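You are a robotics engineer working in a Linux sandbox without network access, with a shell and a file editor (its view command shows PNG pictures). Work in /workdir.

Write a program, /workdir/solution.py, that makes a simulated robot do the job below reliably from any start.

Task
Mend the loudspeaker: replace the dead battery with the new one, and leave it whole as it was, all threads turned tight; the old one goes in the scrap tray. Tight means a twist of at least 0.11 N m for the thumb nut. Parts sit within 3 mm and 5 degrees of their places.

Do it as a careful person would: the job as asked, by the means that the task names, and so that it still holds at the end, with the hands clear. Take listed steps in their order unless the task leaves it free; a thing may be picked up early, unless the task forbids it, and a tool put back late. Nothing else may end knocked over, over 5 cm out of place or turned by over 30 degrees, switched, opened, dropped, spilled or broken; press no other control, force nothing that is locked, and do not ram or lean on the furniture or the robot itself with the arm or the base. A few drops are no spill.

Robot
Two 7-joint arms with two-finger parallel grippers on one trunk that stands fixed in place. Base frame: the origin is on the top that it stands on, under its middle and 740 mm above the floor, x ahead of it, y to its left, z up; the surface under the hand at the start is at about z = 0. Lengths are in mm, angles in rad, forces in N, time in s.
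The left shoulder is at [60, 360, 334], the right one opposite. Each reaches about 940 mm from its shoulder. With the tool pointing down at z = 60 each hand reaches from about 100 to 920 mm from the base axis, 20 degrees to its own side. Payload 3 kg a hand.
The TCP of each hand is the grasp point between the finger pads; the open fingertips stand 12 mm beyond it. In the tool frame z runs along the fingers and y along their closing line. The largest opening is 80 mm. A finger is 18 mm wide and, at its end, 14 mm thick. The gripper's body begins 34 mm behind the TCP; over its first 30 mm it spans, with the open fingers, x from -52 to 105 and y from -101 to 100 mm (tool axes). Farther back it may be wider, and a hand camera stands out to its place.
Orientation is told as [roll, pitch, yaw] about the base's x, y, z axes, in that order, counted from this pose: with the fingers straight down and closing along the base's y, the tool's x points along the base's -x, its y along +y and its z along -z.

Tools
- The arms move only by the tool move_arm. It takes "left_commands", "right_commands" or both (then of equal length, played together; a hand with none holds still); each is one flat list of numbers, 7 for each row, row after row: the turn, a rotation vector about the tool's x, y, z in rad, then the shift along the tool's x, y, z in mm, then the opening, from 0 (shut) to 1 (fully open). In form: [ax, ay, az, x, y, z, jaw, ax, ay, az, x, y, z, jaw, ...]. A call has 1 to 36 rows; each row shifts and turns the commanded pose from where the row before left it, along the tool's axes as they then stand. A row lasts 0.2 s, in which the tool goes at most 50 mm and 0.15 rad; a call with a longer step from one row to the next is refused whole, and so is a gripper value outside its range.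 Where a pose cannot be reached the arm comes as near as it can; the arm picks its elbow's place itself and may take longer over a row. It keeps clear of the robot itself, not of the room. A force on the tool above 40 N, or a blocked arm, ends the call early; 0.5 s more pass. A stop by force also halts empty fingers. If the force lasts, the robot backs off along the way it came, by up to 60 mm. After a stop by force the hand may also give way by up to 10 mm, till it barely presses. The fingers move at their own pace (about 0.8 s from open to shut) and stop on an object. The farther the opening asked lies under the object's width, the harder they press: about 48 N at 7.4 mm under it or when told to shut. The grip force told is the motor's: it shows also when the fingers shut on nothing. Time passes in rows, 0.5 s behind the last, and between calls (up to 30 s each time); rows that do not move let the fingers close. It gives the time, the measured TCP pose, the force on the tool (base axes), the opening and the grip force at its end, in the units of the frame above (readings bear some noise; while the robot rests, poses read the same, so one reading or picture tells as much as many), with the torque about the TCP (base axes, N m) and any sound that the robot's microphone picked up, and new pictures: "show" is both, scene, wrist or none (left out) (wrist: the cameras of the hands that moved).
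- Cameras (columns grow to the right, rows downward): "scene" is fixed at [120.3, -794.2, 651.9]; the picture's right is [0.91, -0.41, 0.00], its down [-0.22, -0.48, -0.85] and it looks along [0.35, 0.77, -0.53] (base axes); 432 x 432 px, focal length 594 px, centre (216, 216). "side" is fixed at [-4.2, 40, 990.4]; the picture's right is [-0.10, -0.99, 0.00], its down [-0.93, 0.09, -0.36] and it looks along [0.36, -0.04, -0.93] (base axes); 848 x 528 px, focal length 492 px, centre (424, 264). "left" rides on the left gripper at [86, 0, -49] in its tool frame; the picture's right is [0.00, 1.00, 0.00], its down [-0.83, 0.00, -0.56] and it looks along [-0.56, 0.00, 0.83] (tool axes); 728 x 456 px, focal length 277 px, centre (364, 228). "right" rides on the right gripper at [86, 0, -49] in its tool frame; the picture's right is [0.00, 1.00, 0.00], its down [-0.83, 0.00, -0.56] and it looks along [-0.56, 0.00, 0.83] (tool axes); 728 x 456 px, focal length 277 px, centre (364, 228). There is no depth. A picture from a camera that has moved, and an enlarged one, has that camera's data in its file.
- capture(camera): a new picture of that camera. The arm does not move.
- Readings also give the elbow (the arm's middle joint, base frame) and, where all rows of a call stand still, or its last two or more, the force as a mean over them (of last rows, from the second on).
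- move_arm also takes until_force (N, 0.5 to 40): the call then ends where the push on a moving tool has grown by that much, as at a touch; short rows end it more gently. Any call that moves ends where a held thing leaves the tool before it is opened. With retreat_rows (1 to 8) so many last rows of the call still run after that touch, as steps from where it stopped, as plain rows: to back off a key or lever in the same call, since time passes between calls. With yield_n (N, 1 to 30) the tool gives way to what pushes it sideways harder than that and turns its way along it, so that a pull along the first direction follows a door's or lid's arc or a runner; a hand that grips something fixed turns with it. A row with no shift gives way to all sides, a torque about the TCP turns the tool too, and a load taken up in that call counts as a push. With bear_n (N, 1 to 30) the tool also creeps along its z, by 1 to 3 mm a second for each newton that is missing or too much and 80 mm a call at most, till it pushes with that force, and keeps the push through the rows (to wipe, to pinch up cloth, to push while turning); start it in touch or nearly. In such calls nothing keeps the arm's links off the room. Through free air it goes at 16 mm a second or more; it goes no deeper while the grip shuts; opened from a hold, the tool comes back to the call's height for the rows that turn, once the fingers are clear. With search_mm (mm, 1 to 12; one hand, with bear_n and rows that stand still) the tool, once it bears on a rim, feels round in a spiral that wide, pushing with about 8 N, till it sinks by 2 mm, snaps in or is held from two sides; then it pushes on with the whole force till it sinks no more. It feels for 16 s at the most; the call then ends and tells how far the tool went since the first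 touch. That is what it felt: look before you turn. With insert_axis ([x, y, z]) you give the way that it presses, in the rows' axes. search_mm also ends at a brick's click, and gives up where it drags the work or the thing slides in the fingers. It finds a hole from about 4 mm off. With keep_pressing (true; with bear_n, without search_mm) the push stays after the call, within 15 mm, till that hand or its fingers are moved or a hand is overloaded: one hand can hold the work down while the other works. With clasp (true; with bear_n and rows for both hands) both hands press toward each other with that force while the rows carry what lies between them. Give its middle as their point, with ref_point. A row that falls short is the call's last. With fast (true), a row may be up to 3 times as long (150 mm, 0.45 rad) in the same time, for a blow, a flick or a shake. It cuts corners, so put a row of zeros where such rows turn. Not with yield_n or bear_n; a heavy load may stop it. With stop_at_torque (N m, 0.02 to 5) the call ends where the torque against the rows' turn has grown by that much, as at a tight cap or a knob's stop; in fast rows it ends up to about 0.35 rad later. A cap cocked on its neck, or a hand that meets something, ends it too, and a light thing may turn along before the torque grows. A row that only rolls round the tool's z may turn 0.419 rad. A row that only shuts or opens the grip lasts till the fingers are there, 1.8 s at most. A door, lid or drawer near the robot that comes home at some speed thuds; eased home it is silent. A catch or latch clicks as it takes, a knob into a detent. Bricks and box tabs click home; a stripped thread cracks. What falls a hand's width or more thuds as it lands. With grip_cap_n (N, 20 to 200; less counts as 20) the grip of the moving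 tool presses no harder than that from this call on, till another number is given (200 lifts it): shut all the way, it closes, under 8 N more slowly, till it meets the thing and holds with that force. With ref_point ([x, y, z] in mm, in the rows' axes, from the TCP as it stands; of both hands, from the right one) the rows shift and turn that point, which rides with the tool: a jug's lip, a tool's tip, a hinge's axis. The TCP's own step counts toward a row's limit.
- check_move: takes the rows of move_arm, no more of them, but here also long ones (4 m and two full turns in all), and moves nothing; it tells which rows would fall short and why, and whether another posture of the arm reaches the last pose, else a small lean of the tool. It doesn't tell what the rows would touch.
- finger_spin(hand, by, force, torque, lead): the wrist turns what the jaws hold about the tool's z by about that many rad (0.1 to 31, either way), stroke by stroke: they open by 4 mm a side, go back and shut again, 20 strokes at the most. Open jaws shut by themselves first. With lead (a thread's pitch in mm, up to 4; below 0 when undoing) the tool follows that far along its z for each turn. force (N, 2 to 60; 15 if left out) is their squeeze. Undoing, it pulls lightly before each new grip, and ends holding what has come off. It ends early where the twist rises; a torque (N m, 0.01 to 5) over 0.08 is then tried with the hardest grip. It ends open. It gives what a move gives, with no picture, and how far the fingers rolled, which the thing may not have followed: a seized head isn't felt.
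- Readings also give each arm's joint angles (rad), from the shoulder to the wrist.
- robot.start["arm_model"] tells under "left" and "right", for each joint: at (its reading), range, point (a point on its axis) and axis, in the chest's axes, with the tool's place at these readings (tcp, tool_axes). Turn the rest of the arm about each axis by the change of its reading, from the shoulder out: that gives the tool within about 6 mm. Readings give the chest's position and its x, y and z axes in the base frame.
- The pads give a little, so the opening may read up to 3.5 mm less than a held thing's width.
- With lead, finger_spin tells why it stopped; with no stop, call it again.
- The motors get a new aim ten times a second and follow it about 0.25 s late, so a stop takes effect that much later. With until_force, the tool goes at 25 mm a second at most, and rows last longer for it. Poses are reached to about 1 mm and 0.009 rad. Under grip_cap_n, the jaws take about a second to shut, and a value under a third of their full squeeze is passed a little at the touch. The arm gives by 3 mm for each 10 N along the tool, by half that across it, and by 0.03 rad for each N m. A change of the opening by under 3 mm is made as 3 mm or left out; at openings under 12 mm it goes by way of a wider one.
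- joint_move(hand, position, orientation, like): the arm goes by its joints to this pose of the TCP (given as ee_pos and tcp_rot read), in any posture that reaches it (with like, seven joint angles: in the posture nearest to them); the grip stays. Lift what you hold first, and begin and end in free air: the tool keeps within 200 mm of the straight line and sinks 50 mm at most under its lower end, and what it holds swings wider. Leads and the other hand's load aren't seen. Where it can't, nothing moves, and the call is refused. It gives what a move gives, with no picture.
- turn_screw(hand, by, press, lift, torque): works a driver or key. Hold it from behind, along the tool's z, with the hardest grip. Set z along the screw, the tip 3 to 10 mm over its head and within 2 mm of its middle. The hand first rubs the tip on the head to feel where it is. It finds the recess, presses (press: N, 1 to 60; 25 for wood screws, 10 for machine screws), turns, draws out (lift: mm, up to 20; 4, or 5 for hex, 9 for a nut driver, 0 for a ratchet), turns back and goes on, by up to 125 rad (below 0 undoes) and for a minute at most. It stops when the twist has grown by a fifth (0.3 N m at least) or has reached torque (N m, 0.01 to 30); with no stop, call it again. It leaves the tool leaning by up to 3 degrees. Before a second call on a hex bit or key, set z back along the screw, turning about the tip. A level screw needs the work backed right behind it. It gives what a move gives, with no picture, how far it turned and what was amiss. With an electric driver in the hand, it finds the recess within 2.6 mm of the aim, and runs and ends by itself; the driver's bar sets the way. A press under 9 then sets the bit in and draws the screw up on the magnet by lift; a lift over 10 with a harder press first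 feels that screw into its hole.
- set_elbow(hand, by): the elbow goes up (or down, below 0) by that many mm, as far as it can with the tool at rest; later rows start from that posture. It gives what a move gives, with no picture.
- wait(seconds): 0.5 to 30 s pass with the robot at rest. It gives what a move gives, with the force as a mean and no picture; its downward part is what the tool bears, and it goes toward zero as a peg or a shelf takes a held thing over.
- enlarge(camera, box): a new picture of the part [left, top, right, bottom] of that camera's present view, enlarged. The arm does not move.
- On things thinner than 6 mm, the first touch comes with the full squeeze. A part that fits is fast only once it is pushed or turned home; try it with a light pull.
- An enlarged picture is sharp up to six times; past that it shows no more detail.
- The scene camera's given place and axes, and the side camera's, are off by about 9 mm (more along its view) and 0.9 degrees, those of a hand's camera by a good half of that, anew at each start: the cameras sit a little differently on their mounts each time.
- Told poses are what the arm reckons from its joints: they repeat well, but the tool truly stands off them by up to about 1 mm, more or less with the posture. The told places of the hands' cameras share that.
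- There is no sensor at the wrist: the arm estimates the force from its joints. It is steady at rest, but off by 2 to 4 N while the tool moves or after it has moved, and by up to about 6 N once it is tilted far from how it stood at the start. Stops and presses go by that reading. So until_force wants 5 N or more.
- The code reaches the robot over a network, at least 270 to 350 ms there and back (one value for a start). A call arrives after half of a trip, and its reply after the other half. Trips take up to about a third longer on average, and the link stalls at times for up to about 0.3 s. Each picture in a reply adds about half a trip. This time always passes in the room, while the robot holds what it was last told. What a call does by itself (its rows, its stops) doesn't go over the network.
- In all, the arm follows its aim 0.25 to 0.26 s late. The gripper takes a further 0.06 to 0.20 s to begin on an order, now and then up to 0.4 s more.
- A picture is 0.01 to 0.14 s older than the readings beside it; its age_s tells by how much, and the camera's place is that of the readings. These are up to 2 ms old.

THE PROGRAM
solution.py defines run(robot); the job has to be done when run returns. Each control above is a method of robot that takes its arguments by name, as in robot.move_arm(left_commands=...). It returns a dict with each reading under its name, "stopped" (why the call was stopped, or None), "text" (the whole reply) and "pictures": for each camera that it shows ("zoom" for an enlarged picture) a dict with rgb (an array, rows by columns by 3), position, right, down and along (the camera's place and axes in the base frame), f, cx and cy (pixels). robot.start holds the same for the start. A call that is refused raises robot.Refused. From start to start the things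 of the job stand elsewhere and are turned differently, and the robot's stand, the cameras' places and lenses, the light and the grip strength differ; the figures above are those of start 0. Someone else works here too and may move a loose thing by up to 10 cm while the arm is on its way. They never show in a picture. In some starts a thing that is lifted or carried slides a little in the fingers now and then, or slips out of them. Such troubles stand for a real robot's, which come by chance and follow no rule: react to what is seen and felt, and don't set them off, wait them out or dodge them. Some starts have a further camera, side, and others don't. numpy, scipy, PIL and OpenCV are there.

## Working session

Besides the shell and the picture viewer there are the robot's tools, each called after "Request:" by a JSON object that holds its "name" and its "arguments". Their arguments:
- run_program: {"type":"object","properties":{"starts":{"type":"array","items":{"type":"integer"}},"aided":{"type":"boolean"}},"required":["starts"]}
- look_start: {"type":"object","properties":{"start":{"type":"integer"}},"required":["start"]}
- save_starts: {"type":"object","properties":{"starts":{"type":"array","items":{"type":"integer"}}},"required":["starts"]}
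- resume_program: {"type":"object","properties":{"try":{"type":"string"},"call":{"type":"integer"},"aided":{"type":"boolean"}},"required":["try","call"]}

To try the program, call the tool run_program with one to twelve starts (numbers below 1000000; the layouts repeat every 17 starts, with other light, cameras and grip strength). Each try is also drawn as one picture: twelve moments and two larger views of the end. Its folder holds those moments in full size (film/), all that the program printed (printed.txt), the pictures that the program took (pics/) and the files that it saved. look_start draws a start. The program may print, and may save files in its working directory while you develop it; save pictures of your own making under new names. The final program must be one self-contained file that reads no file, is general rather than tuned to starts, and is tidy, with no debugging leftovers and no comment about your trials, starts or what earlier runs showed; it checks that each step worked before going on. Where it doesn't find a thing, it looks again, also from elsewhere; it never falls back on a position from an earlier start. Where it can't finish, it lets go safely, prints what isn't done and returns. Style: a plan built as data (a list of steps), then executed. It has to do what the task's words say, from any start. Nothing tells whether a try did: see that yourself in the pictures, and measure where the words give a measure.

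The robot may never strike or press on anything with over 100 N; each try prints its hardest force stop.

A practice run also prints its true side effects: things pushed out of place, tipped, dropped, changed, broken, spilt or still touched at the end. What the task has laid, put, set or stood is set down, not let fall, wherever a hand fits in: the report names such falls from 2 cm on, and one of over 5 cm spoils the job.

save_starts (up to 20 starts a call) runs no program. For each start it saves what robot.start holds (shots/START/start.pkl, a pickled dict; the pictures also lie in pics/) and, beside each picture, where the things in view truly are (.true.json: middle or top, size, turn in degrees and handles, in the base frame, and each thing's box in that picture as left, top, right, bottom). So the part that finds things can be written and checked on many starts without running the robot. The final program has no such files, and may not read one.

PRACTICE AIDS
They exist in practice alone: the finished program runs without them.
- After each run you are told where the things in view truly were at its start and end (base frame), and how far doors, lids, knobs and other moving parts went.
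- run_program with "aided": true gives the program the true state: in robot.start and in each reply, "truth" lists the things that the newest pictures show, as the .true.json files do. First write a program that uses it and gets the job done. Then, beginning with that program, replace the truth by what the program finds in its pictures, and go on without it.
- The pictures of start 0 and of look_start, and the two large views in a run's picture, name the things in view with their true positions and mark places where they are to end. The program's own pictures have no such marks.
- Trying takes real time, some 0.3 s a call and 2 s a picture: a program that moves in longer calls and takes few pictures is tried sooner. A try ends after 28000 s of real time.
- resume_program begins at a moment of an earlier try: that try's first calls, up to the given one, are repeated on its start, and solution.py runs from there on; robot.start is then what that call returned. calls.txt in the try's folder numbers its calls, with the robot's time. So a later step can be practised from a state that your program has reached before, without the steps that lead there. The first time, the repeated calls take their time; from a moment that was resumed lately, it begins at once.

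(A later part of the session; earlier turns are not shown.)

```bash
cd /workdir && cat src/e_arm.py src/c_parts.py; cat lg.sh nl.sh; ls runs | tail -15
```

```text
# ---------------------------------------------------------------- the arms

SHOULDERS = {"left": np.array([60.0, 360.0, 334.0]), "right": np.array([60.0, -360.0, 334.0])}
UPPER_ARM, FOREARM, WRIST_LENGTH, WRIST_OFFSET = 326.6, 392.8, 207.0, 88.0
FOREARM_CRANK, LEAST_BEND = .21, -.25
HAND_ROOM, WRIST_ROOM = 205.0, 165.0  # how far these keep from the other shoulder
WRIST_MIDDLE, WRIST_PLAY = .785, 2.62  # the hand's yaw, counted from the direction in which the arm reaches
PLAIN_POSTURE = [.8, 0, 0, 2.2, 0, 1.2, -.7]
FULLY_OPEN = 80.0


class Arm:
    """One arm. aim is the pose that it has been told to take, tool the one that it reads."""

    def __init__(self, robot, side):
        self.robot, self.side, self.shoulder = robot, side, SHOULDERS[side]
        self.read(robot.start)
        self.aim, self.opening = self.tool, min(self.width, FULLY_OPEN)
        self.least_stretch, self.most_stretch = 230.0, 710.0

    def read(self, reply):
        turn = Rotation.from_euler("xyz", reply[self.side + "_tcp_rot"]).as_matrix()
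        self.tool = frame(turn, reply[self.side + "_ee_pos"]) @ FINGERS_DOWN
        self.width, self.reply = reply[self.side + "_width"], reply

    def middle_yaw(self, pose):
        x, y, _ = pose[:3, 3] - self.shoulder
        return math.atan2(y, x) + WRIST_MIDDLE

    def yaw(self, pose):
        """The hand's yaw, counted within the wrist's range."""
        middle = self.middle_yaw(pose)
        return middle + wrap(yaw_of(pose @ FINGERS_DOWN) - middle)

    def twist(self, pose):
        """How far the wrist is turned from the middle of its range."""
        return abs(self.yaw(pose) - self.middle_yaw(pose))

    def posture(self, pose):
        """The distance from the shoulder to the wrist, and the angle between the forearm and the hand."""
        x, y, z = carry(inverse(pose), self.shoulder)
        out, up = math.hypot(x, y) - WRIST_OFFSET, z + WRIST_LENGTH
        stretch = math.hypot(out, up)
        cosine = (stretch ** 2 + FOREARM ** 2 - UPPER_ARM ** 2) / (2 * stretch * FOREARM)
        return stretch, math.atan2(up, out) + math.asin(min(cosine, 1)) - FOREARM_CRANK

    def reaches(self, pose, reserve=0):
        """Whether the arm can take the pose with some mm to spare, clear of the other arm's shoulder."""
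        tip, other, (stretch, bend) = pose[:2, 3], self.shoulder[:2] * [1, -1], self.posture(pose)
        return (self.least_stretch + reserve < stretch < self.most_stretch - reserve
                and bend > LEAST_BEND + reserve / 200
                and math.dist(tip, other) > HAND_ROOM + reserve
                and math.dist(tip - WRIST_LENGTH * pose[:2, 2], other) > WRIST_ROOM + reserve
                and self.twist(pose) < WRIST_PLAY - reserve / 100)

    def coordinates(self, pose):
        """The hand's position, its yaw, and the lean that is left."""
        yaw = self.yaw(pose)
        return np.r_[pose[:3, 3], yaw, step_of(flat(yaw=-yaw) @ pose @ FINGERS_DOWN)[3:5]]

    def line(self, start, goal, pace=40.0, turn=.14):
        """The poses from start to goal, at most pace mm and turn rad apart."""
        start, goal = self.coordinates(start), self.coordinates(goal)
        change = goal - start
        count = math.ceil(max(np.linalg.norm(change[:3]) / pace, np.linalg.norm(change[3:]) / turn, 1))
        return [flat(*at[:4]) @ nudge([0, 0, 0, at[4], at[5], 0]) @ FINGERS_DOWN
                for at in np.linspace(start, goal, count + 1)[1:]]

    @staticmethod
    def roll(start, angle, rise=0.0, turn=.41):
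        """The poses from start on that turn the hand about its own axis, counter-clockwise as seen from above."""
        shares = np.linspace(0, 1, math.ceil(abs(angle) / turn) + 1)
        return [start @ nudge([0, 0, -rise * share, 0, 0, -angle * share]) for share in shares]

    def follow(self, poses, openings=None, **options):
        """Moves through the poses, one a row. Gives why it stopped, or None if it went all the way."""
        openings = np.broadcast_to(self.opening if openings is None else openings, len(poses))
        for first in range(0, len(poses), 36):
            batch = poses[first:first + 36]
            steps = [step_of(inverse(start) @ end) for start, end in zip([self.aim, *batch], batch)]
            rows = [[*step[3:], *step[:3], opening / FULLY_OPEN] for step, opening in zip(steps, openings[first:])]
            commands = {self.side + "_commands": np.round(rows, 6).ravel().tolist()}
            shown = options.get("show", "none") if first + 36 >= len(poses) else "none"
            reply = self.robot.move_arm(**{**options, **commands, "show": shown})
            self.aim, self.opening = batch[-1], rows[-1][-1] * FULLY_OPEN
            self.read(reply)
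            self.catch_up(steps[-1][:3], "bear_n" in options)
            if reply["stopped"]:
                return reply["stopped"]
        return None

    def catch_up(self, heading, crept):
        """Brings the aim into line with what the robot has made of its orders."""
        miss, text = step_of(inverse(self.aim) @ self.tool)[:3], self.reply["text"]
        if "row's line" in text and heading @ heading > .01:
            self.aim = self.aim @ flat(*heading * (miss @ heading) / (heading @ heading))
        elif self.reply["stopped"]:
            self.aim = self.tool
        elif crept:
            self.aim = self.aim @ flat(*miss)
        elif "out of reach" in text and np.linalg.norm(miss) > 3:
            stretch, self.aim = self.posture(self.aim)[0], self.tool
            if stretch < self.least_stretch + 20:
                self.least_stretch += 20
            elif stretch > self.most_stretch - 20:
                self.most_stretch -= 20
            raise Setback("a pose was out of reach")

    def settle(self):
        """In free air the reading shows the aim, but for some scatter."""
        miss, scatter = step_of(inverse(self.aim) @ self.tool), np.array([.7] * 3 + [.006] * 3)
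        self.aim = self.aim @ nudge(miss - np.clip(miss, -scatter, scatter) * [.7, .7, .7, 1, 1, 1])

    def go(self, poses, openings=None, **options):
        """Moves through the poses where nothing should be in the way."""
        reason = self.follow(poses, openings, **options)
        if reason:
            raise Setback(f"the {self.side} arm was stopped: {reason}")

    def swing(self, goal, posture):
        """Goes to a pose by the joints, in the posture nearest to the given one."""
        angles = Rotation.from_matrix((goal @ FINGERS_DOWN)[:3, :3]).as_euler("xyz")
        self.read(self.robot.joint_move(hand=self.side, position=goal[:3, 3].tolist(), orientation=angles.tolist(),
                                        like=posture))
        self.aim = self.tool

    def untwist(self):
        """Turning the hand brings the upper arm round little by little.

        This undoes it: high above the bench, or on the way up there if a joint has come to its end."""
        (x, y, z), goals = self.tool[:3, 3], []
        if "at its end" in self.reply["text"]:
            yaws = (self.yaw(self.tool), self.middle_yaw(self.tool))
            goals = [hand_pose(max(x, 270), y, max(z, 320), yaw) for yaw in yaws]
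        elif z > 250 and abs(self.reply[self.side + "_joint angles"][2]) > .5:
            goals = [self.tool]
        for goal in goals:
            with contextlib.suppress(self.robot.Refused):
                return self.swing(goal, PLAIN_POSTURE)

    def lifted(self, pose, height):
        """The pose brought up to that height; upright, if the arm cannot take it there as it leans."""
        high = raised(pose, max(height - pose[2, 3], 0))
        return high if height < pose[2, 3] + 30 or self.reaches(high, 10) else hand_pose(*high[:3, 3], self.yaw(high))

    def heard(self, sound):
        return any(line.startswith("heard") and sound in line for line in self.reply["text"].splitlines())


# ---------------------------------------------------------------- the parts

# pose: the hand in the part's frame. width: between the pads. side: the side that the part has to lie on.
# suits: whether the part can be fitted from this grip or, from another side, turned toward upright.
# askew: whether it goes over the part's corners, which is a last resort.
Grip = namedtuple("Grip", "pose width side suits askew", defaults=[False])


class Part:
    """Its frame lies in the middle of its underside, x along its length; the speaker's lies on the table.

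    seat is its place in the speaker's frame, entry the height of its underside where it first meets the speaker."""

    def __init__(self, name, size, edges, seat=None, entry=0.0, grips=()):
        self.name, self.size, self.edges, self.seat, self.entry = name, size, edges, seat, entry
        low, high = edges[0].points[:, 2].min(), edges[0].points[:, 2].max()
        self.middle, self.section = flat(z=(low + high) / 2), (size[1], high - low)
        self.thin = high - low < size[1] / 5
        shifts = [0, *np.outer([size[0] / 4, size[0] / 2 - 10], [-1, 1]).ravel()] if size[0] > size[1] else [0]
        self.grips = [*grips, *[self.spare_grip(side, shift, pitch, flip) for side in range(4)
                                for pitch in (0, -.3, .3, .6) for flip in (0, math.pi) for shift in shifts]]
        skewed = [self.spare_grip(side, 0, pitch, turn) for side in (0, 2) for pitch in (0, -.3, .6)
                  for turn in np.radians(range(0, 360, 20))]
        self.grips += [grip for grip in skewed if grip.askew and grip.width < 70 and size[0] > size[1]]

    def look_alikes(self, pose):
        """The pose, and the three others that give the same outline."""
        return [pose @ self.middle @ flat(yaw=yaw) @ rolled(roll) @ inverse(self.middle)
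                for roll in (0, 2) for yaw in (0, math.pi)]

    def on_table(self, turned):
        """Its pose when it is turned like that and touches the table at the origin."""
        turn = frame(turned[:3, :3], (0, 0, 0)) @ inverse(self.middle)
        return raised(turn, -carry(turn, body_of(self.size))[:, 2].min())

    def rest(self, side):
        return self.on_table(rolled(side))

    def spare_grip(self, side, shift, pitch=0.0, turn=0.0):
        """A grip across the part as it lies on that side."""
        width, height = self.section[::-1] if side % 2 else self.section
        above = height / 2 - np.clip(height - 1.5, 4.5, 20) + 12 * math.cos(pitch) + 9 * math.sin(abs(pitch))
        pose = self.middle @ rolled(-side) @ flat(yaw=turn) @ hand_pose(shift, 0, above, 0, pitch)
        sine, cosine = abs(math.sin(turn)), abs(math.cos(turn))
        if sine > .1:
            return Grip(pose, min(self.size[0] * sine + width * cosine, (width + 18 * sine) / cosine), side, False, True)
        return Grip(pose, width, side, side > 0 and pitch <= 0 and self.size[0] / 2 - shift > 36)


def grips_across(width, yaw, height, shifts=(0,), pitches=(0, .3), suits=True):
    """The ways to grip an upright part across one width: the plain ones first, then turned round and leaning."""
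    return [Grip(flat(yaw=yaw + flip) @ hand_pose(shift, 0, height, 0, pitch), width, 0, suits and not (flip or pitch))
            for pitch in pitches for flip in (0, math.pi) for shift in shifts]


def body_of(size):
    return block(size[0], size[1], size[0] / 2 if size[0] == size[1] else min(size[1] / 5, 10), 0, size[2])


STUD_X, STUD_TOP, TRAY_FLOOR = 58.0, 53.0, 4.0
THREAD_LEAD, THREAD_TURN, NUT_ON_STUD = .8 / math.tau, 38.0, 51.4  # mm for each rad; rad; mm
JIG_SIZES, SPEAKER_SIZE = [(190, 84, 2), (160, 68, 8)], (150, 58, 61)
TRAY_BLOCKS = ([(flat(), (120, 100, TRAY_FLOOR))] + [(flat(0, y), (120, 5, 24)) for y in (-47.5, 47.5)]
               + [(flat(x, 0, 0, QUARTER), (100, 5, 24)) for x in (-57.5, 57.5)])
CELL = block(49.6, 33.4, 1.5, 0, 10, 1, 1)
CELL_GRIPS = (grips_across(34, math.pi, 17.3, (0, -12, 12), (0, .3, -.3, .6))
              + grips_across(50, QUARTER, 17.3, (0, -7, 7), (0, .3, -.3, .6), suits=False))
NUT_TURNS = sorted(np.arange(-5, 7) * math.pi / 6, key=abs)
NUT_GRIPS = ([Grip(hand_pose(0, 0, height, math.pi + turn, pitch), 17.5, 0, not pitch)
              for pitch, height in ((0, 14.3), (.3, 16)) for turn in NUT_TURNS]
             + [Grip(rolled(-side) @ hand_pose(0, -4.75 * (2 - side), 0, side * QUARTER + flip, pitch) @ flat(z=-10),
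                     17.5, side, not flip) for side in (1, 3) for pitch in (0, -.3) for flip in (0, math.pi)]
             + [Grip(rolled(2) @ hand_pose(0, 0, -4.75, turn, -.42) @ flat(-2.5, 0, -11.7), 17.5, 2, True)
                for turn in NUT_TURNS])
NUT_TIPPING = .82  # the hand's pitch in setting down a nut that is not upright: the camera's side of it comes up
BORES = [Edge(circle(5.8, 9.5), DARK, 1), Edge(circle(6.2, 0), DARK, -1)]
CONES = [Edge(np.vstack([circle(41, 15.6, x), circle(40, 16.6, x)]), BLACK, 1) for x in (-26, 26)]

COVER = Part("cover", (150, 58, 41), [Edge(block(149.75, 57.75, 11.8, -.3, 40.75, 1), RED)],
             flat(z=19), 56, grips_across(58, math.pi, 26))
NUTS = [Part(name, (18, 18, 9.5), [Edge(block(17.6, 17.6, 8.8, 0, 9.5, .6, .6), BRASS)] + BORES,
             flat(x, 0, 46.7), STUD_TOP, NUT_GRIPS)
        for name, x in (("right nut", STUD_X), ("left nut", -STUD_X))]
PLATE = Part("driver plate", (136, 46, 16), [Edge(block(136, 46, 8.1, 11, 15.7, .4), GREY)] + CONES,
             flat(z=30.8), STUD_TOP - 11, grips_across(46, math.pi, 21))
BOARD = Part("board", (132, 44, 9), [Edge(block(132, 44, 4, 0, 1.6), GREEN)],
             flat(z=29), STUD_TOP, grips_across(12, QUARTER, 15))
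DEAD_CELL = Part("dead battery", (50, 34, 10), [Edge(CELL, GREY), Edge(block(50, 34, 1.5, 8.7, 10, 1), GREY, 1)],
                 flat(z=18), 23, CELL_GRIPS)
NEW_CELL = Part("new battery", (50, 34, 10), [Edge(CELL, BLUE)], flat(z=18), 23, CELL_GRIPS)
SHELL = Part("shell", (150, 58, 20), [Edge(np.vstack([block(150, 58, 12, 4, 16), outline(146, 54, 10, 19)]), NOT_BLUE)],
             flat(z=3))
TRAY = Part("scrap tray", (120, 100, 24), [Edge(block(117, 97, 8, 0, 24), YELLOW)])


#!/bin/bash
# lg.sh RUN FROM-PATTERN [lines]
sed -n "/$2/,\$p" /workdir/runs/$1*/out.txt | grep -v "^    [ ~]*[~^]" | sed -E 's/_run>//; s/look_from>look/LF/; s/ Tz[-0-9.]+//; s/ q[-0-9.]+//; s/; the commanded pose.*//' | cut -c1-${4:-190} | head -${3:-80}
#!/bin/bash
# compact recovery log: nl.sh RUN pattern lines
./lg.sh $1 "$2" 3000 400 | grep "While\|grip \|note\|gap\|==\|lay_aside>look\|tri v.*\|>grasp\|lower (\|turn_over" | sed -E 's/_drop_from>//; s/^#([0-9]+) t[0-9]+ \S*>([a-z_]+>[a-z_]+) /#\1 \2 /; s/ d\[[^]]*\]//; s/stopped in row [0-9]+: //; s/\(\[([^]]*)\], ([-0-9.]+), ([0-9]+), \[[^]]*\]\)/<\1 y\2 t\3>/g; s/\.0\b//g' | cut -c1-${4:-170} | head -${3:-60}
074_start111
074_start112
074_start113
075_start102
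075_start103
075_start108
075_start114
075_start115
075_start116
075_start117
075_start118
075_start119
075_start120
075_start121
075_start122
```

```bash
cd /workdir && ./lg.sh 075_start119 "put in the new battery" 30 260; echo; ./lg.sh 075_start102 "put in the new battery" 30 260; cat src/z_debug.py
```

```text
== put in the new battery
#109 t369 survey>look_down>_drop_from>LF (337.1 -65.7 359.5 | 89.8 t17.2) d[0.0, 0.8, -0.5] F[1.9, 0.2, -2.6] w79.9
     spot v42 scrap tray (367.4 -153.7 -0.0 | 77.1 t0.0)
     spot v42 new battery (200.8 -104.4 -0.0 | 119.0 t0.0)
     spot v42 cover (205.2 36.1 -0.0 | -90.0 t0.0)
     spot v42 right nut (265.6 231.0 0.0 | 180.0 t0.0)
     spot v42 left nut (386.1 200.9 0.0 | -179.9 t0.0)
     spot v42 driver plate (340.1 321.1 -0.0 | -89.3 t0.0)
     spot v42 board (415.1 32.8 -0.0 | -89.4 t0.0)
#110 t373 fit>bring>inspect_speaker>_drop_from>LF (316.7 71.9 102.3 | 90.9 t34.6) d[0.2, -0.6, -0.7] F[1.6, 0.5, 0.2] w79.9
     fit v43 shell (317.1 29.5 3.0 | -89.2 t0.0) -> (317.2 29.5 3.0 | -89.8 t0.0) a1.00 TRUE [318.0, 30.0] -90.0 0 z3.0
     grip 3 0 False c3.0
     grip 3 0 False c3.0
#111 t378 fit>bring>fetch>inspect>_drop_from>LF (201.1 -104.7 77.3 | 118.8 t0.0) d[0.3, -0.3, 0.0] F[-0.8, -0.1, 0.3] w79.9
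     fit v44 new battery (200.8 -104.4 -0.0 | 119.0 t0.0) -> (201.1 -105.1 0.0 | 118.1 t0.0) a1.00 TRUE [201.0, -104.0] -62.0 0 z0.0
     grip 0 0 True c0.0
#112 t380 fit>bring>fetch>inspect>_drop_from>LF (200.8 -104.6 77.2 | 118.3 t0.0) d[-0.3, 0.5, -0.1] F[-0.3, -0.2, 0.6] w79.9
     fit v45 new battery (201.1 -105.1 0.0 | -61.9 t0.0) -> (201.1 -105.1 0.0 | -62.0 t0.0) a1.00 TRUE [201.0, -104.0] -62.0 0 z0.0
     grip 0 0 True c-1.0
#113 t383 fit>bring>fetch>grasp (201.4 -104.8 68.5 | 117.8 t0.0) d[0.3, 0.3, 51.2] F[0.7, 0.3, 0.2] w43.8 right hand out of reach, approached as far as the arm can: row 5 (row 5: the arm would meet the robot's body; short by 4.0 mm and 0.0 rad)
While trying to put in the new battery: a pose was out of reach.
#114 t384 survey>look_down>_drop_from>LF (201.5 -105.2 69.4 | 117.8 t0.0) d[-135.7, -38.7, -290.6] F[1.5, 0.5, -0.2] w43.8 right hand out of reach, approached as far as the arm can: row 1 (row 1: joint 4 at its end (1 is at the shoulder); short by 19.0 mm and 
#115 t388 survey>look_down>_drop_from>look_from>untwist>swing (270.4 -105.2 319.4 | 117.7 t0.2) d[68.9, 0.0, 250.0] F[0.2, 2.3, -0.8] w43.8
While trying to put in the new battery: a pose was out of reach.
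#116 t391 survey>look_down>_drop_from>LF (336.6 -66.2 360.6 | 90.1 t17.5) d[-0.6, 0.3, 0.6] F[0.6, -0.1, -0.3] w79.9
     spot v46 scrap tray (366.8 -154.0 -0.0 | 77.0 t0.0)
     spot v46 new battery (199.6 -104.0 -0.0 | -60.9 t0.0)
     spot v46 cover (204.7 36.4 0.0 | -90.1 t0.0)
     spot v46 right nut (265.6 230.7 0.0 | 180.0 t0.0)
     spot v46 left nut (386.1 200.2 0.0 | -180.0 t0.0)

== put in the new battery
#113 t394 survey>look_down>_drop_from>LF (338.4 -64.6 359.3 | 90.1 t17.0) d[-0.1, 0.2, -0.7] F[-0.3, -1.0, -0.5] w79.6
#114 t396 survey>look_down>untwist>swing (338.1 -64.4 359.3 | 90.0 t17.0) d[-0.4, 0.4, -0.5] F[1.8, -1.0, 1.3] w79.6
     spot v48 scrap tray (367.1 -153.2 -0.0 | 76.9 t0.0)
     spot v48 new battery (201.7 -104.5 -0.0 | 118.7 t0.0)
     spot v48 cover (205.7 35.1 -0.0 | -89.9 t0.0)
     spot v48 right nut NOT SEEN
     spot v48 left nut NOT SEEN
     spot v48 driver plate (340.7 335.7 -0.0 | -89.4 t0.0)
     spot v48 board (417.3 30.0 -0.0 | -105.4 t0.0)
#115 t401 fit>bring>inspect_speaker>_drop_from>LF (317.8 74.0 102.7 | 90.7 t34.2) d[-0.3, -0.2, -0.3] F[1.3, -0.9, -0.2] w79.6
     fit v49 shell (318.5 31.2 3.0 | -89.5 t0.0) -> (318.8 30.4 3.0 | -89.9 t0.0) a1.00 TRUE [318.0, 30.0] -90.0 0 z3.0
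     grip 3 0 False c3.0
     grip 3 0 False c3.0
#116 t405 fit>bring>fetch>inspect>_drop_from>LF (201.1 -104.4 77.4 | 118.8 t0.3) d[-0.6, 0.1, 0.1] F[0.0, 0.7, 2.1] w79.6
     fit v50 new battery (201.7 -104.5 -0.0 | 118.7 t0.0) -> (201.7 -104.4 0.0 | 117.9 t0.0) a1.00 TRUE [201.0, -104.0] -62.0 0 z0.0
     grip 0 0 True c0.0
#117 t408 fit>bring>fetch>inspect>_drop_from>LF (201.6 -104.7 77.3 | 117.8 t0.2) d[-0.1, -0.3, -0.0] F[-0.5, -0.7, 1.8] w79.6
     fit v51 new battery (201.7 -104.4 0.0 | -62.1 t0.0) -> (201.7 -104.5 0.0 | -62.1 t0.0) a1.00 TRUE [201.0, -104.0] -62.0 0 z0.0
     grip 0 0 True c-1.0
#118 t410 fit>bring>fetch>grasp (201.5 -105.3 68.7 | 117.9 t0.3) d[-0.2, -0.8, 51.4] F[0.2, -0.1, 0.9] w43.6 right hand out of reach, approached as far as the arm can: row 5 (row 5: joint 1, 4 at its end (1 is at the shoulder); short by 4.0 mm and 0.0 rad)
While trying to put in the new battery: a pose was out of reach.
#119 t412 survey>look_down>_drop_from>LF (201.6 -105.1 69.5 | 117.8 t0.2) d[-137.2, -39.5, -290.5] F[-0.4, -0.7, 1.4] w43.6 right hand out of reach, approached as far as the arm can: row 1 (row 1: joint 4 at its end (1 is at the shoulder); short by 19.0 mm and
#120 t416 survey>look_down>_drop_from>look_from>untwist>swing (270.2 -105.1 319.8 | 117.9 t0.2) d[68.6, 0.0, 250.3] F[0.2, 0.3, -0.3] w43.6
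While trying to put in the new battery: a pose was out of reach.
#121 t419 survey>look_down>_drop_from>LF (338.4 -66.1 360.6 | 89.9 t17.1) d[-0.4, -0.5, 0.6] F[-2.1, 1.1, 0.5] w79.6
     spot v52 scrap tray (366.7 -154.0 -0.0 | 76.9 t0.0)
     spot v52 new battery (200.4 -104.6 -0.0 | -60.8 t0.0)
     spot v52 cover (205.0 34.5 -0.0 | -90.0 t0.0)
     spot v52 right nut NOT SEEN


# ================================================================ development only
import sys, pickle, time, traceback
_run = run
_LOG = dict(views=[], fits=[], moves=[])
def _p(pose): return "(%.1f %.1f %.1f | %.1f t%.1f)" % (*pose[:3, 3], math.degrees(yaw_of(pose)), math.degrees(tilt_of(pose)))
def _caller(n=2):
    return ">".join(f.name for f in traceback.extract_stack()[:-n] if f.name not in ("run", "_w", "<module>", "<listcomp>", "move", "feel", "follow", "carry_out", "main") and f.filename == _caller.__code__.co_filename)
def _hook(owner, name, after):
    old = getattr(owner, name) if owner else globals()[name]
    def _w(*a, **k):
        r = old(*a, **k); after(r, *a, **k); return r
    setattr(owner, name, _w) if owner else globals().__setitem__(name, _w)
_N = [0]
def _read(r, arm, reply):
    if reply is arm.robot.start: return
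    _N[0] += 1; s = arm.side
    ex = [l.replace("the force on the tool changed by as much as was asked; the commanded pose now lies on the row's line, as far along as the tool got", "TOUCH").replace("the torque grew by the amount asked; the commanded pose is now the measured one", "TWIST").replace(" (right hand)", "")[:250] for l in reply["text"].split("\n") if not l.startswith(("left_", "right_", "left j", "right j", "time_s", "chest", "head ", "stops so", "picture"))]
    d = (arm.tool - arm.aim)[:3, 3]
    _LOG["moves"].append((_N[0], _caller(), arm.aim, arm.tool, reply[s + "_joint angles"], reply["stopped"]))
    print("#%d t%.0f %s %s d%s F%s Tz%.2f w%.1f q%.1f" % (_N[0], reply["time_s"], _caller(), _p(arm.tool @ FINGERS_DOWN), d.round(1).tolist(), reply[s + "_wrist_force"], reply[s + "_ft_torque"][2], arm.width, reply[s + "_joint angles"][2]), *ex)
    if reply.get("truth"): _LOG["truth"] = reply["truth"]
def _view(r, view, picture, tool, eye):
    view.n = len(_LOG["views"])
    _LOG["views"].append(dict(call=_N[0], tag=_caller(), jpg=cv2.imencode(".png", picture["rgb"])[1], cam={k: picture[k] for k in picture if k != "rgb"}, tool=tool, truth=_LOG.pop("truth", None)))
    _LOG["eye"] = eye
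def _refine(r, views, part, pose, *a, **k):
    c = _caller().replace(">refine_held", "")
    if "search" in c or "triangulate" in c: return
    _LOG["fits"].append(dict(view=views[0].n, part=part.name, prior=pose, pose=r[0], agreement=r[1], tag=c))
    t = ""
    for o in _LOG["views"][views[0].n]["truth"] or []:
        if "centre" in o and o["name"].split()[-1] == part.name.split()[-1] and np.linalg.norm(np.array(o["centre"][:2]) - r[0][:2, 3]) < 25: t += " TRUE %s %s %s z%s" % (o["centre"][:2], o["yaw"], o.get("tilt"), o["foot_top_z"][0])
    print("     fit v%d %s %s -> %s a%.2f%s" % (views[0].n, part.name, _p(pose), _p(r[0]), r[1], t))
_refine0 = refine
_hook(Arm, "read", _read); _hook(View, "__init__", _view); _hook(None, "refine", _refine)
_hook(Bench, "spot", lambda r, b, v, p: print("     spot v%d %s %s" % (v.n, p.name, _p(b.loose[p]) if r else "NOT SEEN")))
_hook(Hand, "lower", lambda r, h, *a: print("     gap %.1f" % r))
_hook(Hand, "choose_grip", lambda r, h, p, *a: print("     grip", [g is r[0] for g in p.grips].index(True), r[0].side, r[0].suits, "c%.1f" % r[1]))
def _truth(view, part):
    return [(o["centre"], o["yaw"], o.get("tilt"), o["foot_top_z"]) for o in _LOG["views"][view.n]["truth"] or [] if "centre" in o and o["name"].split()[-1] == part.name.split()[-1] and (part.name[:4] not in ("dead", "new ") or o["name"] == part.name)]
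_hook(None, "triangulate", lambda r, v, p, *a: print("     tri v%d %s %s TRUE %s" % (v[0].n, p.name, [_p(q @ p.middle) + " a%.2f" % _refine0(v, p, q, [1e-4] * 6, (4,))[1] for q in r[:3]], _truth(v[0], p))))
_hook(Bench, "note", lambda r, b, v, p, q: print("     note", p.name, _p(b.place_of(p))))
_carry = carry_out
def carry_out(step, hand, refused):
    print("==", step.aim); _LOG["hand"] = hand
    return _carry(step, hand, refused)
def run(robot):
    real = sys.stdout; sys.stdout = open("out.txt", "w", buffering=1); t0 = time.process_time()
    try:
        _run(robot)
    except Exception:
        print("CRASH", traceback.format_exc())
    h = _LOG.pop("hand"); e = _LOG.pop("eye", None)
    pickle.dump(dict(_LOG, mount=h.eye.mount, table=h.eye.table_colour, ground=h.bench.ground.astype(np.int16)), open("log.pkl", "wb"))
    sys.stdout.flush(); sys.stdout = real
    L = open("out.txt").read().splitlines()
    print("\n".join([l[:160] for l in L if l.startswith(("While", "Not done", "The loud", "CRASH"))][:12]), "cpu %.0f" % (time.process_time() - t0))
```

```bash
cd /workdir && grep -n "While\|==" runs/075_start120/out.txt | cut -c1-200 | head -40; ls runs/075_start120 runs/075_start120/film
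```

```text
1:== lift the hands clear
5:== find the speaker and map the bench
15:== take off the cover
40:== unscrew the right nut
81:== unscrew the left nut
124:== take out the driver plate
146:== take out the board
161:While trying to take out the board: the board slipped out of the fingers.
194:While trying to take out the board: the board slipped out of the fingers.
222:== put the dead battery in the scrap tray
239:While DROPPING dead battery (219.7 -169.0 80.4 | -136.6 t5.8)
241:While trying to put the dead battery in the scrap tray: the dead battery slipped out of the fingers.
266:== put in the new battery
297:== put back the board
324:== put back the driver plate
342:While DROPPING driver plate (291.6 35.2 68.3 | -119.3 t0.1)
344:While trying to put back the driver plate: the driver plate slipped out of the fingers.
392:While trying to put back the driver plate: the arm was stopped: stopped in row 1 (right hand): the force on the tool passed its limit at 43 N (the readings are from after the stop); the commanded 
433:While trying to put back the driver plate: the fingers met something on their way to the driver plate.
452:While trying to put back the driver plate: the fingers met something on their way to the driver plate.
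471:While trying to put back the driver plate: the fingers met something on their way to the driver plate.
491:While trying to put back the driver plate: the fingers met something on their way to the driver plate.
511:While trying to put back the driver plate: the fingers met something on their way to the driver plate.
530:While trying to put back the driver plate: the fingers met something on their way to the driver plate.
550:While trying to put back the driver plate: the fingers met something on their way to the driver plate.
581:While trying to put back the driver plate: the fingers met something on their way to the driver plate.
600:While trying to put back the driver plate: the fingers met something on their way to the driver plate.
620:While trying to put back the driver plate: the fingers met something on their way to the driver plate.
runs/075_start120:
calls.txt
film
film.png
log.pkl
out.txt
pics
printed.txt
solution.py

runs/075_start120/film:
00_0s.png
01_37s.png
02_73s.png
03_105s.png
04_151s.png
05_219s.png
06_309s.png
07_428s.png
08_601s.png
09_709s.png
10_836s.png
11_971s.png
```

```bash
cd /workdir && ./lg.sh 075_start119 "put in the new battery" 75 230 | tail -45 | grep -v "spot v"; echo; sed -n 344,470p runs/075_start120/out.txt | grep -v "spot v" | sed -E 's/_run>//; s/look_from>look/LF/; s/ Tz[-0-9.]+//; s/ q[-0-9.]+//; s/; the commanded pose.*//; s/_drop_from>//' | cut -c1-210
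```

```text
#117 t396 fit>bring>inspect_speaker>_drop_from>LF (316.6 72.0 103.2 | 90.0 t34.5) d[-0.5, -0.5, 0.2] F[1.0, -0.5, 0.1] w79.9
     fit v47 shell (317.2 29.5 3.0 | -89.8 t0.0) -> (316.9 30.0 3.0 | -89.9 t0.0) a1.00 TRUE [318.0, 30.0] -90.0 0 z3.0
     grip 7 0 False c3.3
     grip 7 0 False c3.3
#118 t399 fit>bring>fetch>inspect>_drop_from>LF (204.9 -115.3 77.7 | 119.3 t17.2) d[-0.6, -0.8, 0.4] F[2.0, 1.0, -0.4] w79.9
     fit v48 new battery (199.6 -104.0 -0.0 | -60.9 t0.0) -> (200.6 -104.9 -0.0 | -61.9 t0.0) a1.00 TRUE [201.0, -104.0] -62.0 0 z0.0
     grip 7 0 False c2.3
#119 t404 fit>bring>fetch>grasp (207.1 -115.8 16.7 | 118.4 t17.2) d[0.9, -0.3, -0.6] F[1.3, 0.4, 0.7] w43.8
#120 t406 fit>bring>fetch>grasp>look (207.1 -115.9 16.8 | 118.4 t17.2) d[0.9, -0.4, -0.5] F[1.4, 0.4, 0.7] w33.0
     fit v49 new battery (200.6 -104.9 -0.0 | -61.9 t0.0) -> (200.9 -104.5 0.0 | -61.1 t0.0) a0.81 TRUE [202.0, -104.0] -62.0 0 z0.0
     fit v49 new battery (200.9 -104.5 0.0 | -61.1 t0.0) -> (201.0 -104.5 0.1 | -61.1 t0.2) a0.89 TRUE [202.0, -104.0] -62.0 0 z0.0
While DROPPING new battery (228.5 121.3 67.7 | -84.7 t3.1)
#121 t414 fit>bring>fetch>lay_aside>touch_down>lower>_drop_from>LF>look (235.2 157.0 83.1 | 89.6 t17.5) d[0.3, -0.0, -0.7] F[1.8, 0.4, -1.7] w0.0
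While trying to put in the new battery: the new battery slipped out of the fingers.
#122 t419 survey>look_down>_drop_from>LF (336.9 -65.7 359.9 | 90.2 t17.4) d[0.0, 0.3, -0.1] F[0.9, 0.8, -0.5] w80.1
#123 t422 survey>look_down>untwist>swing (336.8 -65.4 360.1 | 90.1 t17.2) d[-0.1, 0.5, 0.1] F[1.3, 0.4, -0.5] w80.1
#124 t426 recover>locate>look_down>_drop_from>LF (299.3 137.3 318.7 | 90.0 t17.4) d[-0.7, -0.6, -1.3] F[0.3, 0.6, -1.1] w80.1
#125 t428 recover>locate>look_down>_drop_from>LF (269.4 227.3 319.1 | 90.0 t17.4) d[-0.6, -0.6, -0.9] F[1.6, 0.7, 0.6] w80.1
#126 t432 recover>locate>look_down>_drop_from>LF (349.6 48.0 320.9 | 90.1 t17.4) d[-0.4, 0.1, 0.9] F[0.6, 1.1, 0.0] w80.1
     tri v51 new battery ['(307.3 170.2 4.7 | 30.8 t4.1) a1.00', '(331.7 115.9 12.8 | -5.2 t67.5) a0.76', '(300.6 115.3 11.8 | 3.9 t65.9) a0.71'] TRUE [([308.0, 170.0, 5.0], 31.0, 180, [0.0, 10.0])]
#127 t438 recover>locate>look_round>_drop_from>LF (307.0 169.3 94.9 | 90.2 t0.5) d[-0.3, -0.9, 0.2] F[0.0, -0.5, 0.8] w80.1
#128 t443 recover>locate>look_round>_drop_from>LF (307.2 169.1 94.8 | -150.0 t0.3) d[-0.1, -1.1, 0.1] F[-0.2, -0.8, -0.1] w80.1
#129 t451 recover>locate>look_round>_drop_from>LF (307.5 168.8 95.2 | -29.5 t0.2) d[0.2, -1.4, 0.5] F[-0.1, 0.5, 0.0] w80.1
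     tri v54 new battery ['(307.6 170.0 4.5 | 30.9 t0.6) a1.00'] TRUE [([308.0, 170.0, 5.0], 31.0, 180, [0.0, 10.0])]
     fit v54 new battery (307.6 169.9 -0.5 | 30.9 t0.6) -> (307.6 169.9 -0.5 | 30.9 t0.7) a0.99 TRUE [308.0, 170.0] 31.0 180 z0.0
     fit v54 new battery (307.6 169.9 -0.5 | -149.1 t0.6) -> (307.6 169.9 -0.5 | -149.1 t0.7) a0.99 TRUE [308.0, 170.0] 31.0 180 z0.0
     fit v54 new battery (307.7 170.0 9.5 | -144.7 t179.4) -> (307.7 170.0 9.5 | -155.4 t179.3) a0.99 TRUE [308.0, 170.0] 31.0 180 z0.0
     fit v54 new battery (307.7 170.0 9.5 | 35.3 t179.4) -> (307.7 170.0 9.5 | 24.6 t179.3) a0.99 TRUE [308.0, 170.0] 31.0 180 z0.0
     fit v54 new battery (307.7 170.0 9.5 | 24.6 t179.3) -> (307.7 170.0 9.5 | 24.6 t179.3) a0.99 TRUE [308.0, 170.0] 31.0 180 z0.0
     fit v54 new battery (307.6 169.9 10.0 | 0.0 t180.0) -> (307.7 169.9 10.0 | 48.0 t180.0) a0.98 TRUE [308.0, 170.0] 31.0 180 z0.0
     note new battery (307.6 169.9 10.0 | 0.0 t180.0)
     grip 129 2 True c0.0
     grip 129 2 True c0.0
#130 t462 recover>set_right>inspect>_drop_from>LF (318.3 176.0 73.5 | -149.0 t0.1) d[0.0, -0.3, 0.0] F[-0.3, 0.5, -0.5] w80.1
     fit v57 new battery (307.6 169.9 10.0 | 0.0 t180.0) -> (307.8 170.2 10.0 | -108.6 t180.0) a0.98 TRUE [308.0, 170.0] 31.0 180 z0.0
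     grip 129 2 True c-1.0
#131 t467 recover>set_right>grasp (318.0 176.3 13.4 | -148.5 t0.1) d[-0.5, -0.4, -0.1] F[-0.4, 0.9, -0.6] w44.0

While trying to put back the driver plate: the driver plate slipped out of the fingers.
#155 t583 survey>look_down>LF (286.8 -15.3 359.4 | 90.0 t17.1) d[-0.6, 0.4, -0.6] F[0.2, -1.1, -2.5] w79.9
#156 t586 recover>locate>look_down>LF (299.6 36.3 319.7 | 90.0 t17.1) d[-0.4, -0.8, -0.3] F[3.1, -1.9, -0.6] w79.9
#157 t589 recover>locate>look_down>LF (270.2 127.3 319.9 | 90.0 t17.1) d[0.2, 0.2, -0.1] F[1.9, -1.2, 1.0] w79.9
#158 t592 recover>locate>look_down>LF (349.9 -52.8 320.4 | 90.0 t17.1) d[-0.1, 0.1, 0.4] F[2.2, 1.5, -0.3] w79.9
     tri v80 driver plate ['(320.0 29.3 15.8 | 88.1 t12.0) a0.99', '(324.5 89.5 19.5 | 106.8 t157.3) a0.51', '(318.5 -22.8 17.4 | 88.3 t13.1) a0.48'] TRUE [([319.0, 29.0, 9.0], -92.0, 9, [-2.0, 21.0])]
#159 t601 recover>locate>look_round>LF (320.0 29.7 105.4 | 90.1 t0.2) d[-0.0, 0.4, -0.4] F[0.9, -3.1, 0.8] w79.9
#160 t606 recover>locate>look_round>LF (320.2 29.6 105.8 | -149.9 t0.3) d[0.2, 0.3, -0.0] F[1.1, -0.6, -0.2] w79.9
#161 t614 recover>locate>look_round>LF (320.0 29.3 106.0 | -29.8 t0.2) d[-0.0, -0.0, 0.2] F[1.6, -0.9, -0.9] w79.9
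     tri v83 driver plate ['(319.7 28.9 15.1 | 88.2 t8.7) a0.94'] TRUE [([319.0, 29.0, 9.0], -92.0, 9, [-2.0, 21.0])]
     fit v83 driver plate (317.7 28.8 1.9 | 88.2 t8.7) -> (317.7 28.8 1.9 | 88.2 t8.7) a0.88 TRUE [319.0, 29.0] -92.0 9 z-2.0
     fit v83 driver plate (317.7 28.8 1.9 | -91.8 t8.7) -> (317.7 28.8 1.9 | -91.8 t8.7) a0.88 TRUE [319.0, 29.0] -92.0 9 z-2.0
     fit v83 driver plate (321.7 28.9 28.3 | 93.4 t171.3) -> (321.6 28.9 27.7 | 93.3 t171.4) a0.77 TRUE [319.0, 29.0] -92.0 9 z-2.0
     fit v83 driver plate (321.7 28.9 28.3 | -86.6 t171.3) -> (321.6 28.9 27.7 | -86.7 t171.4) a0.77 TRUE [319.0, 29.0] -92.0 9 z-2.0
     fit v83 driver plate (317.7 28.8 1.9 | -91.8 t8.7) -> (317.7 28.8 1.9 | -91.8 t8.7) a0.88 TRUE [319.0, 29.0] -92.0 9 z-2.0
     fit v83 driver plate (317.7 28.8 0.0 | -91.8 t0.0) -> (319.3 29.1 0.0 | -91.7 t0.0) a0.53 TRUE [319.0, 29.0] -92.0 9 z-2.0
     note driver plate (317.7 28.8 1.9 | -91.8 t8.7)
     grip 10 0 False c16.7
#162 t628 recover>set_right>inspect>shove>LF (316.9 -68.3 80.5 | 178.4 t0.2) d[0.2, -0.2, 0.5] F[0.5, -1.3, -0.5] w0.0
#163 t632 recover>set_right>inspect>shove (317.1 -67.8 19.8 | 178.4 t0.2) d[0.4, 0.3, -0.2] F[2.5, 0.0, 0.6] w0.0
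#164 t635 recover>set_right>inspect>shove (318.5 -22.9 20.3 | 178.5 t0.2) d[0.4, 0.2, 0.3] F[0.6, -1.9, -0.6] w0.0
#165 t636 recover>set_right>inspect>shove (318.5 -27.6 20.0 | 178.4 t0.2) d[0.5, 0.5, 0.0] F[-0.3, -0.7, -1.4] w0.0
#166 t642 recover>set_right>inspect>shove>locate>look_down>LF (318.2 26.8 320.0 | 90.2 t17.3) d[-0.5, -0.0, 0.0] F[2.3, 0.5, -0.8] w79.9
#167 t644 recover>set_right>inspect>shove>locate>look_down>untwist>swing (318.2 26.8 320.1 | 90.2 t17.3) d[-0.3, -0.0, 0.1] F[2.0, -1.1, -1.2] w79.9
#168 t646 recover>set_right>inspect>shove>locate>look_down>LF (288.1 116.2 319.5 | 90.2 t17.3) d[-0.6, -0.6, -0.5] F[2.0, -2.2, -0.5] w79.9
#169 t649 recover>set_right>inspect>shove>locate>look_down>LF (368.3 -63.3 319.5 | 90.2 t17.3) d[-0.4, -0.1, -0.5] F[2.2, -0.1, -0.8] w79.9
     tri v87 driver plate ['(320.5 58.9 15.5 | 88.7 t10.7) a0.98', '(322.1 119.3 16.0 | 114.5 t161.5) a0.49', '(319.3 -2.3 17.9 | 90.6 t163.1) a0.47'] TRUE [([320.0, 59.0, 9.0], -91.0, 8, [-2.0, 21.0])]
#170 t658 recover>set_right>inspect>shove>locate>look_round>LF (320.4 59.3 105.7 | 90.0 t0.1) d[-0.1, 0.4, 0.2] F[0.9, -2.2, -0.5] w79.9
#171 t664 recover>set_right>inspect>shove>locate>look_round>LF (320.8 58.8 105.9 | -150.1 t0.2) d[0.3, -0.1, 0.4] F[-1.2, 1.1, -1.4] w79.9
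#172 t672 recover>set_right>inspect>shove>locate>look_round>LF (320.4 59.2 105.5 | -30.1 t0.2) d[-0.1, 0.3, 0.0] F[1.0, 0.7, -1.6] w79.9
     tri v90 driver plate ['(320.4 58.4 15.0 | 88.8 t8.4) a0.91', '(321.5 93.6 16.6 | 91.4 t165.3) a0.45'] TRUE [([320.0, 59.0, 9.0], -91.0, 8, [-2.0, 21.0])]
     fit v90 driver plate (318.5 58.3 1.8 | 88.8 t8.4) -> (318.5 58.3 1.8 | 88.8 t8.4) a0.85 TRUE [320.0, 59.0] -91.0 8 z-2.0
     fit v90 driver plate (318.5 58.3 1.8 | -91.2 t8.4) -> (318.5 58.3 1.8 | -91.2 t8.4) a0.85 TRUE [320.0, 59.0] -91.0 8 z-2.0
     fit v90 driver plate (322.4 58.4 28.2 | 92.3 t171.6) -> (322.2 58.4 27.7 | 92.9 t172.0) a0.76 TRUE [320.0, 59.0] -91.0 8 z-2.0
     fit v90 driver plate (322.4 58.4 28.2 | -87.7 t171.6) -> (322.2 58.4 27.7 | -87.1 t172.0) a0.76 TRUE [320.0, 59.0] -91.0 8 z-2.0
     fit v90 driver plate (318.5 58.3 1.8 | -91.2 t8.4) -> (318.5 58.3 1.8 | -91.2 t8.4) a0.85 TRUE [320.0, 59.0] -91.0 8 z-2.0
     fit v90 driver plate (318.5 58.3 0.0 | -91.2 t0.0) -> (320.0 58.5 0.0 | -91.1 t0.0) a0.59 TRUE [320.0, 59.0] -91.0 8 z-2.0
     note driver plate (318.5 58.3 1.8 | -91.2 t8.4)
     grip 12 0 False c26.7
#173 t682 recover>set_right>inspect>LF (320.3 0.3 85.0 | 88.9 t8.2) d[-0.4, -0.1, -0.0] F[0.1, -0.3, 1.7] w79.9
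     fit v93 driver plate (318.5 58.3 1.8 | -91.2 t8.4) -> (318.3 58.5 1.8 | -91.3 t8.4) a0.97 TRUE [320.0, 59.0] -91.0 8 z-2.0
     grip 12 0 False c25.7
#174 t686 recover>set_right>grasp (321.2 0.3 28.8 | 89.0 t8.6) d[0.8, -0.3, 3.8] F[2.1, -0.7, 8.5] w55.9
#175 t688 recover>set_right>grasp>look (337.0 -2.4 29.8 | 87.2 t7.2) d[16.6, -3.0, 4.8] F[1.1, 0.3, 0.4] w7.1 stopped in row 1: the force on the tool passed its limit at 43 N (the readings are from after the st
While trying to put back the driver plate: the arm was stopped: stopped in row 1 (right hand): the force on the tool passed its limit at 43 N (the readings are from after the stop)
#176 t693 survey>look_down>LF (287.2 -15.8 360.1 | 89.9 t17.2) d[-0.2, -0.1, 0.1] F[3.2, 0.4, -1.3] w80.1
#177 t696 fit>bring>inspect_speaker>LF (266.9 123.1 102.9 | 90.6 t34.4) d[-0.2, -0.2, -0.1] F[1.6, -1.9, -1.9] w80.1
     fit v95 shell (267.4 80.3 3.0 | -89.6 t0.0) -> (267.0 80.2 3.0 | -89.8 t0.0) a0.92 TRUE [268.0, 80.0] -90.0 0 z3.0
     grip 12 0 False c29.7
     grip 12 0 False c29.7
#178 t700 fit>bring>fetch>inspect>LF (320.2 0.7 85.1 | 88.9 t8.3) d[-0.2, 0.1, 0.1] F[-0.4, -1.1, -0.5] w80.1
     fit v96 driver plate (318.3 58.5 1.8 | -91.3 t8.4) -> (323.2 59.6 1.8 | -97.5 t8.4) a0.48 TRUE [326.0, 60.0] -98.0 0 z0.0
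     grip 12 0 False c38.7
     grip 12 0 False c36.7
#179 t705 fit>bring>fetch>set_right>inspect>shove>LF (312.5 -36.8 79.7 | 172.5 t0.2) d[-0.0, -0.1, -0.3] F[1.8, 1.0, -0.2] w0.0
#180 t708 fit>bring>fetch>set_right>inspect>shove (313.0 -36.8 19.7 | 172.5 t0.1) d[0.5, -0.1, -0.3] F[0.8, -1.7, 0.1] w0.0
#181 t712 fit>bring>fetch>set_right>inspect>shove (318.4 8.1 20.1 | 172.5 t0.2) d[0.0, 0.2, 0.1] F[1.3, -2.0, -1.0] w0.0
#182 t713 fit>bring>fetch>set_right>inspect>shove (317.7 2.6 19.9 | 172.5 t0.2) d[-0.0, -0.3, -0.1] F[1.7, 1.4, -1.7] w0.0
#183 t718 fit>bring>fetch>set_right>inspect>shove>locate>look_down>LF (327.4 56.8 320.1 | 90.1 t17.2) d[0.3, -0.6, 0.1] F[1.5, -1.2, -0.8] w79.6
#184 t721 fit>bring>fetch>set_right>inspect>shove>locate>look_down>untwist>swing (327.4 56.7 320.1 | 90.1 t17.2) d[0.2, -0.5, 0.1] F[1.5, -1.2, -0.8] w79.6
#185 t724 fit>bring>fetch>set_right>inspect>shove>locate>look_down>LF (297.6 147.3 319.9 | 90.2 t17.2) d[0.5, -0.1, -0.1] F[1.2, -0.9, -1.6] w79.6
#186 t726 fit>bring>fetch>set_right>inspect>shove>locate>look_down>untwist>swing (297.6 147.1 320.0 | 90.0 t17.2) d[0.3, -0.2, 0.0] F[0.7, 0.1, -2.6] w79.6
#187 t729 fit>bring>fetch>set_right>inspect>shove>locate>look_down>LF (377.2 -32.1 319.5 | 90.1 t17.1) d[0.1, 0.5, -0.5] F[0.8, -1.6, 0.5] w79.6
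     tri v98 driver plate ['(329.1 89.3 14.5 | 82.8 t0.8) a0.97', '(322.1 37.2 26.9 | -55.4 t158.4) a0.50', '(335.4 140.6 15.0 | 83.2 t0.8) a0.47'] TRUE [([330.0, 89.0, 8.0], -97.0, 0, [0.0, 16.0])]
#188 t738 fit>bring>fetch>set_right>inspect>shove>locate>look_round>LF (329.9 89.3 104.4 | 90.0 t0.2) d[0.8, -0.0, -0.1] F[1.5, -0.1, -0.9] w79.6
#189 t743 fit>bring>fetch>set_right>inspect>shove>locate>look_round>LF (330.3 89.3 104.3 | -29.9 t0.2) d[1.2, -0.0, -0.2] F[1.4, 0.7, 1.4] w79.6
#190 t751 fit>bring>fetch>set_right>inspect>shove>locate>look_round>LF (329.6 90.1 122.7 | -119.6 t0.2) d[0.5, 0.8, 0.2] F[0.5, -0.3, -0.1] w79.6
#191 t753 fit>bring>fetch>set_right>inspect>shove>locate>look_round>LF (329.2 89.5 105.0 | -119.7 t0.1) d[0.1, 0.2, 0.5] F[1.5, 0.1, 0.6] w79.6
     tri v101 driver plate ['(329.3 89.0 14.1 | 82.8 t0.1) a0.92', '(334.3 126.6 14.9 | 69.0 t174.7) a0.48'] TRUE [([330.0, 89.0, 8.0], -97.0, 0, [0.0, 16.0])]
     fit v101 driver plate (329.2 89.0 0.7 | 82.8 t0.1) -> (329.2 89.0 0.7 | 82.8 t0.1) a0.91 TRUE [330.0, 89.0] -97.0 0 z0.0
     fit v101 driver plate (329.2 89.0 0.7 | -97.2 t0.1) -> (329.2 89.0 0.7 | -97.2 t0.1) a0.91 TRUE [330.0, 89.0] -97.0 0 z0.0
     fit v101 driver plate (329.3 89.0 27.4 | 97.0 t179.9) -> (329.1 89.0 26.8 | 81.1 t179.7) a0.85 TRUE [330.0, 89.0] -97.0 0 z0.0
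     fit v101 driver plate (329.3 89.0 27.4 | -83.0 t179.9) -> (329.1 89.0 26.8 | -98.9 t179.7) a0.85 TRUE [330.0, 89.0] -97.0 0 z0.0
     fit v101 driver plate (329.2 89.0 0.7 | -97.2 t0.1) -> (329.2 89.0 0.7 | -97.2 t0.1) a0.91 TRUE [330.0, 89.0] -97.0 0 z0.0
     fit v101 driver plate (329.2 89.0 0.0 | -97.2 t0.0) -> (329.2 88.9 0.0 | -97.3 t0.0) a0.90 TRUE [330.0, 89.0] -97.0 0 z0.0
     note driver plate (329.2 89.0 0.7 | -97.2 t0.1)
     grip 12 0 False c46.6
#192 t766 fit>bring>fetch>set_right>inspect>LF (322.7 31.7 83.8 | 83.0 t0.1) d[0.7, 0.3, -0.1] F[0.7, -0.5, -0.7] w79.6
     fit v104 driver plate (329.2 89.0 0.7 | -97.2 t0.1) -> (328.5 88.6 0.7 | -97.2 t0.1) a0.95 TRUE [330.0, 89.0] -97.0 0 z0.0
     grip 12 0 False c45.6
#193 t770 fit>bring>fetch>set_right>grasp (322.1 32.5 40.8 | 83.1 t0.7) d[0.8, 1.4, 16.9] F[0.9, -0.8, 3.1] w55.6 stopped in row 14: TOUCH
While trying to put back the driver plate: the fingers met something on their way to the driver plate.
#194 t774 survey>look_down>LF (287.0 -15.6 359.3 | 90.2 t17.1) d[0.0, 0.2, -0.7] F[2.4, -0.4, -0.4] w79.6
#195 t778 fit>bring>inspect_speaker>LF (267.2 123.2 103.1 | 90.3 t34.4) d[0.3, 0.0, 0.1] F[1.3, -2.0, 0.5] w79.6
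     fit v106 shell (267.0 80.2 3.0 | -89.8 t0.0) -> (266.9 80.4 3.0 | -89.9 t0.0) a0.96 TRUE [268.0, 80.0] -90.0 0 z3.0
     grip 19 0 False c49.9
     grip 19 0 False c49.9
#196 t782 fit>bring>fetch>inspect>LF (328.7 88.9 85.7 | 83.1 t17.1) d[0.1, 0.3, -0.3] F[1.8, -1.0, 0.3] w79.6
     fit v107 driver plate (328.5 88.6 0.7 | -97.2 t0.1) -> (329.0 88.8 0.7 | -97.2 t0.1) a0.97 TRUE [330.0, 89.0] -97.0 0 z0.0
     grip 19 0 False c48.9
     grip 19 0 False c46.9
     grip 19 0 False c46.9
#197 t784 fit>bring>fetch>set_right>inspect>LF (329.5 88.7 85.4 | 83.0 t17.1) d[0.5, -0.1, -0.6] F[0.4, 1.2, 1.5] w79.6
     fit v108 driver plate (329.0 88.8 0.7 | -97.2 t0.1) -> (329.2 88.6 0.7 | -97.4 t0.1) a0.97 TRUE [330.0, 89.0] -97.0 0 z0.0
     grip 19 0 False c45.9
#198 t789 fit>bring>fetch>set_right>grasp (329.3 88.8 39.3 | 83.0 t17.0) d[0.1, 0.2, 13.3] F[1.0, -0.2, -1.4] w55.4 stopped in row 15: TOUCH
While trying to put back the driver plate: the fingers met something on their way to the driver plate.
#199 t793 survey>look_down>LF (287.5 -16.0 359.9 | 90.2 t17.2) d[0.6, -0.4, -0.1] F[1.5, -1.2, -1.6] w79.6
#200 t797 fit>bring>inspect_speaker>LF (266.8 123.3 103.2 | 90.1 t34.4) d[-0.1, -0.1, 0.2] F[1.0, -1.7, -2.1] w79.6
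     fit v110 shell (266.9 80.4 3.0 | -89.9 t0.0) -> (266.9 80.2 3.0 | -89.8 t0.0) a0.95 TRUE [268.0, 80.0] -90.0 0 z3.0
     grip 20 0 False c49.9
     grip 20 0 False c49.9
#201 t801 fit>bring>fetch>inspect>LF (325.1 54.5 85.9 | 83.1 t17.2) d[0.2, -0.4, -0.1] F[0.8, -0.8, -0.1] w79.6
     fit v111 driver plate (329.2 88.6 0.7 | -97.4 t0.1) -> (328.8 88.2 0.7 | -97.3 t0.1) a0.95 TRUE [330.0, 89.0] -97.0 0 z0.0
     grip 20 0 False c48.9
     grip 20 0 False c46.9
     grip 20 0 False c46.9
#202 t804 fit>bring>fetch>set_right>inspect>LF (325.1 54.5 86.0 | 83.1 t17.2) d[0.6, -0.0, -0.0] F[1.0, -0.7, -0.1] w79.6
     fit v112 driver plate (328.8 88.2 0.7 | -97.3 t0.1) -> (328.8 88.2 0.7 | -97.2 t0.1) a0.96 TRUE [330.0, 89.0] -97.0 0 z0.0
     grip 20 0 False c45.9
#203 t808 fit>bring>fetch>set_right>grasp (325.1 55.5 42.6 | 83.1 t17.3) d[0.6, 1.0, 16.6] F[0.5, -0.6, 3.5] w55.6 stopped in row 14: TOUCH
```

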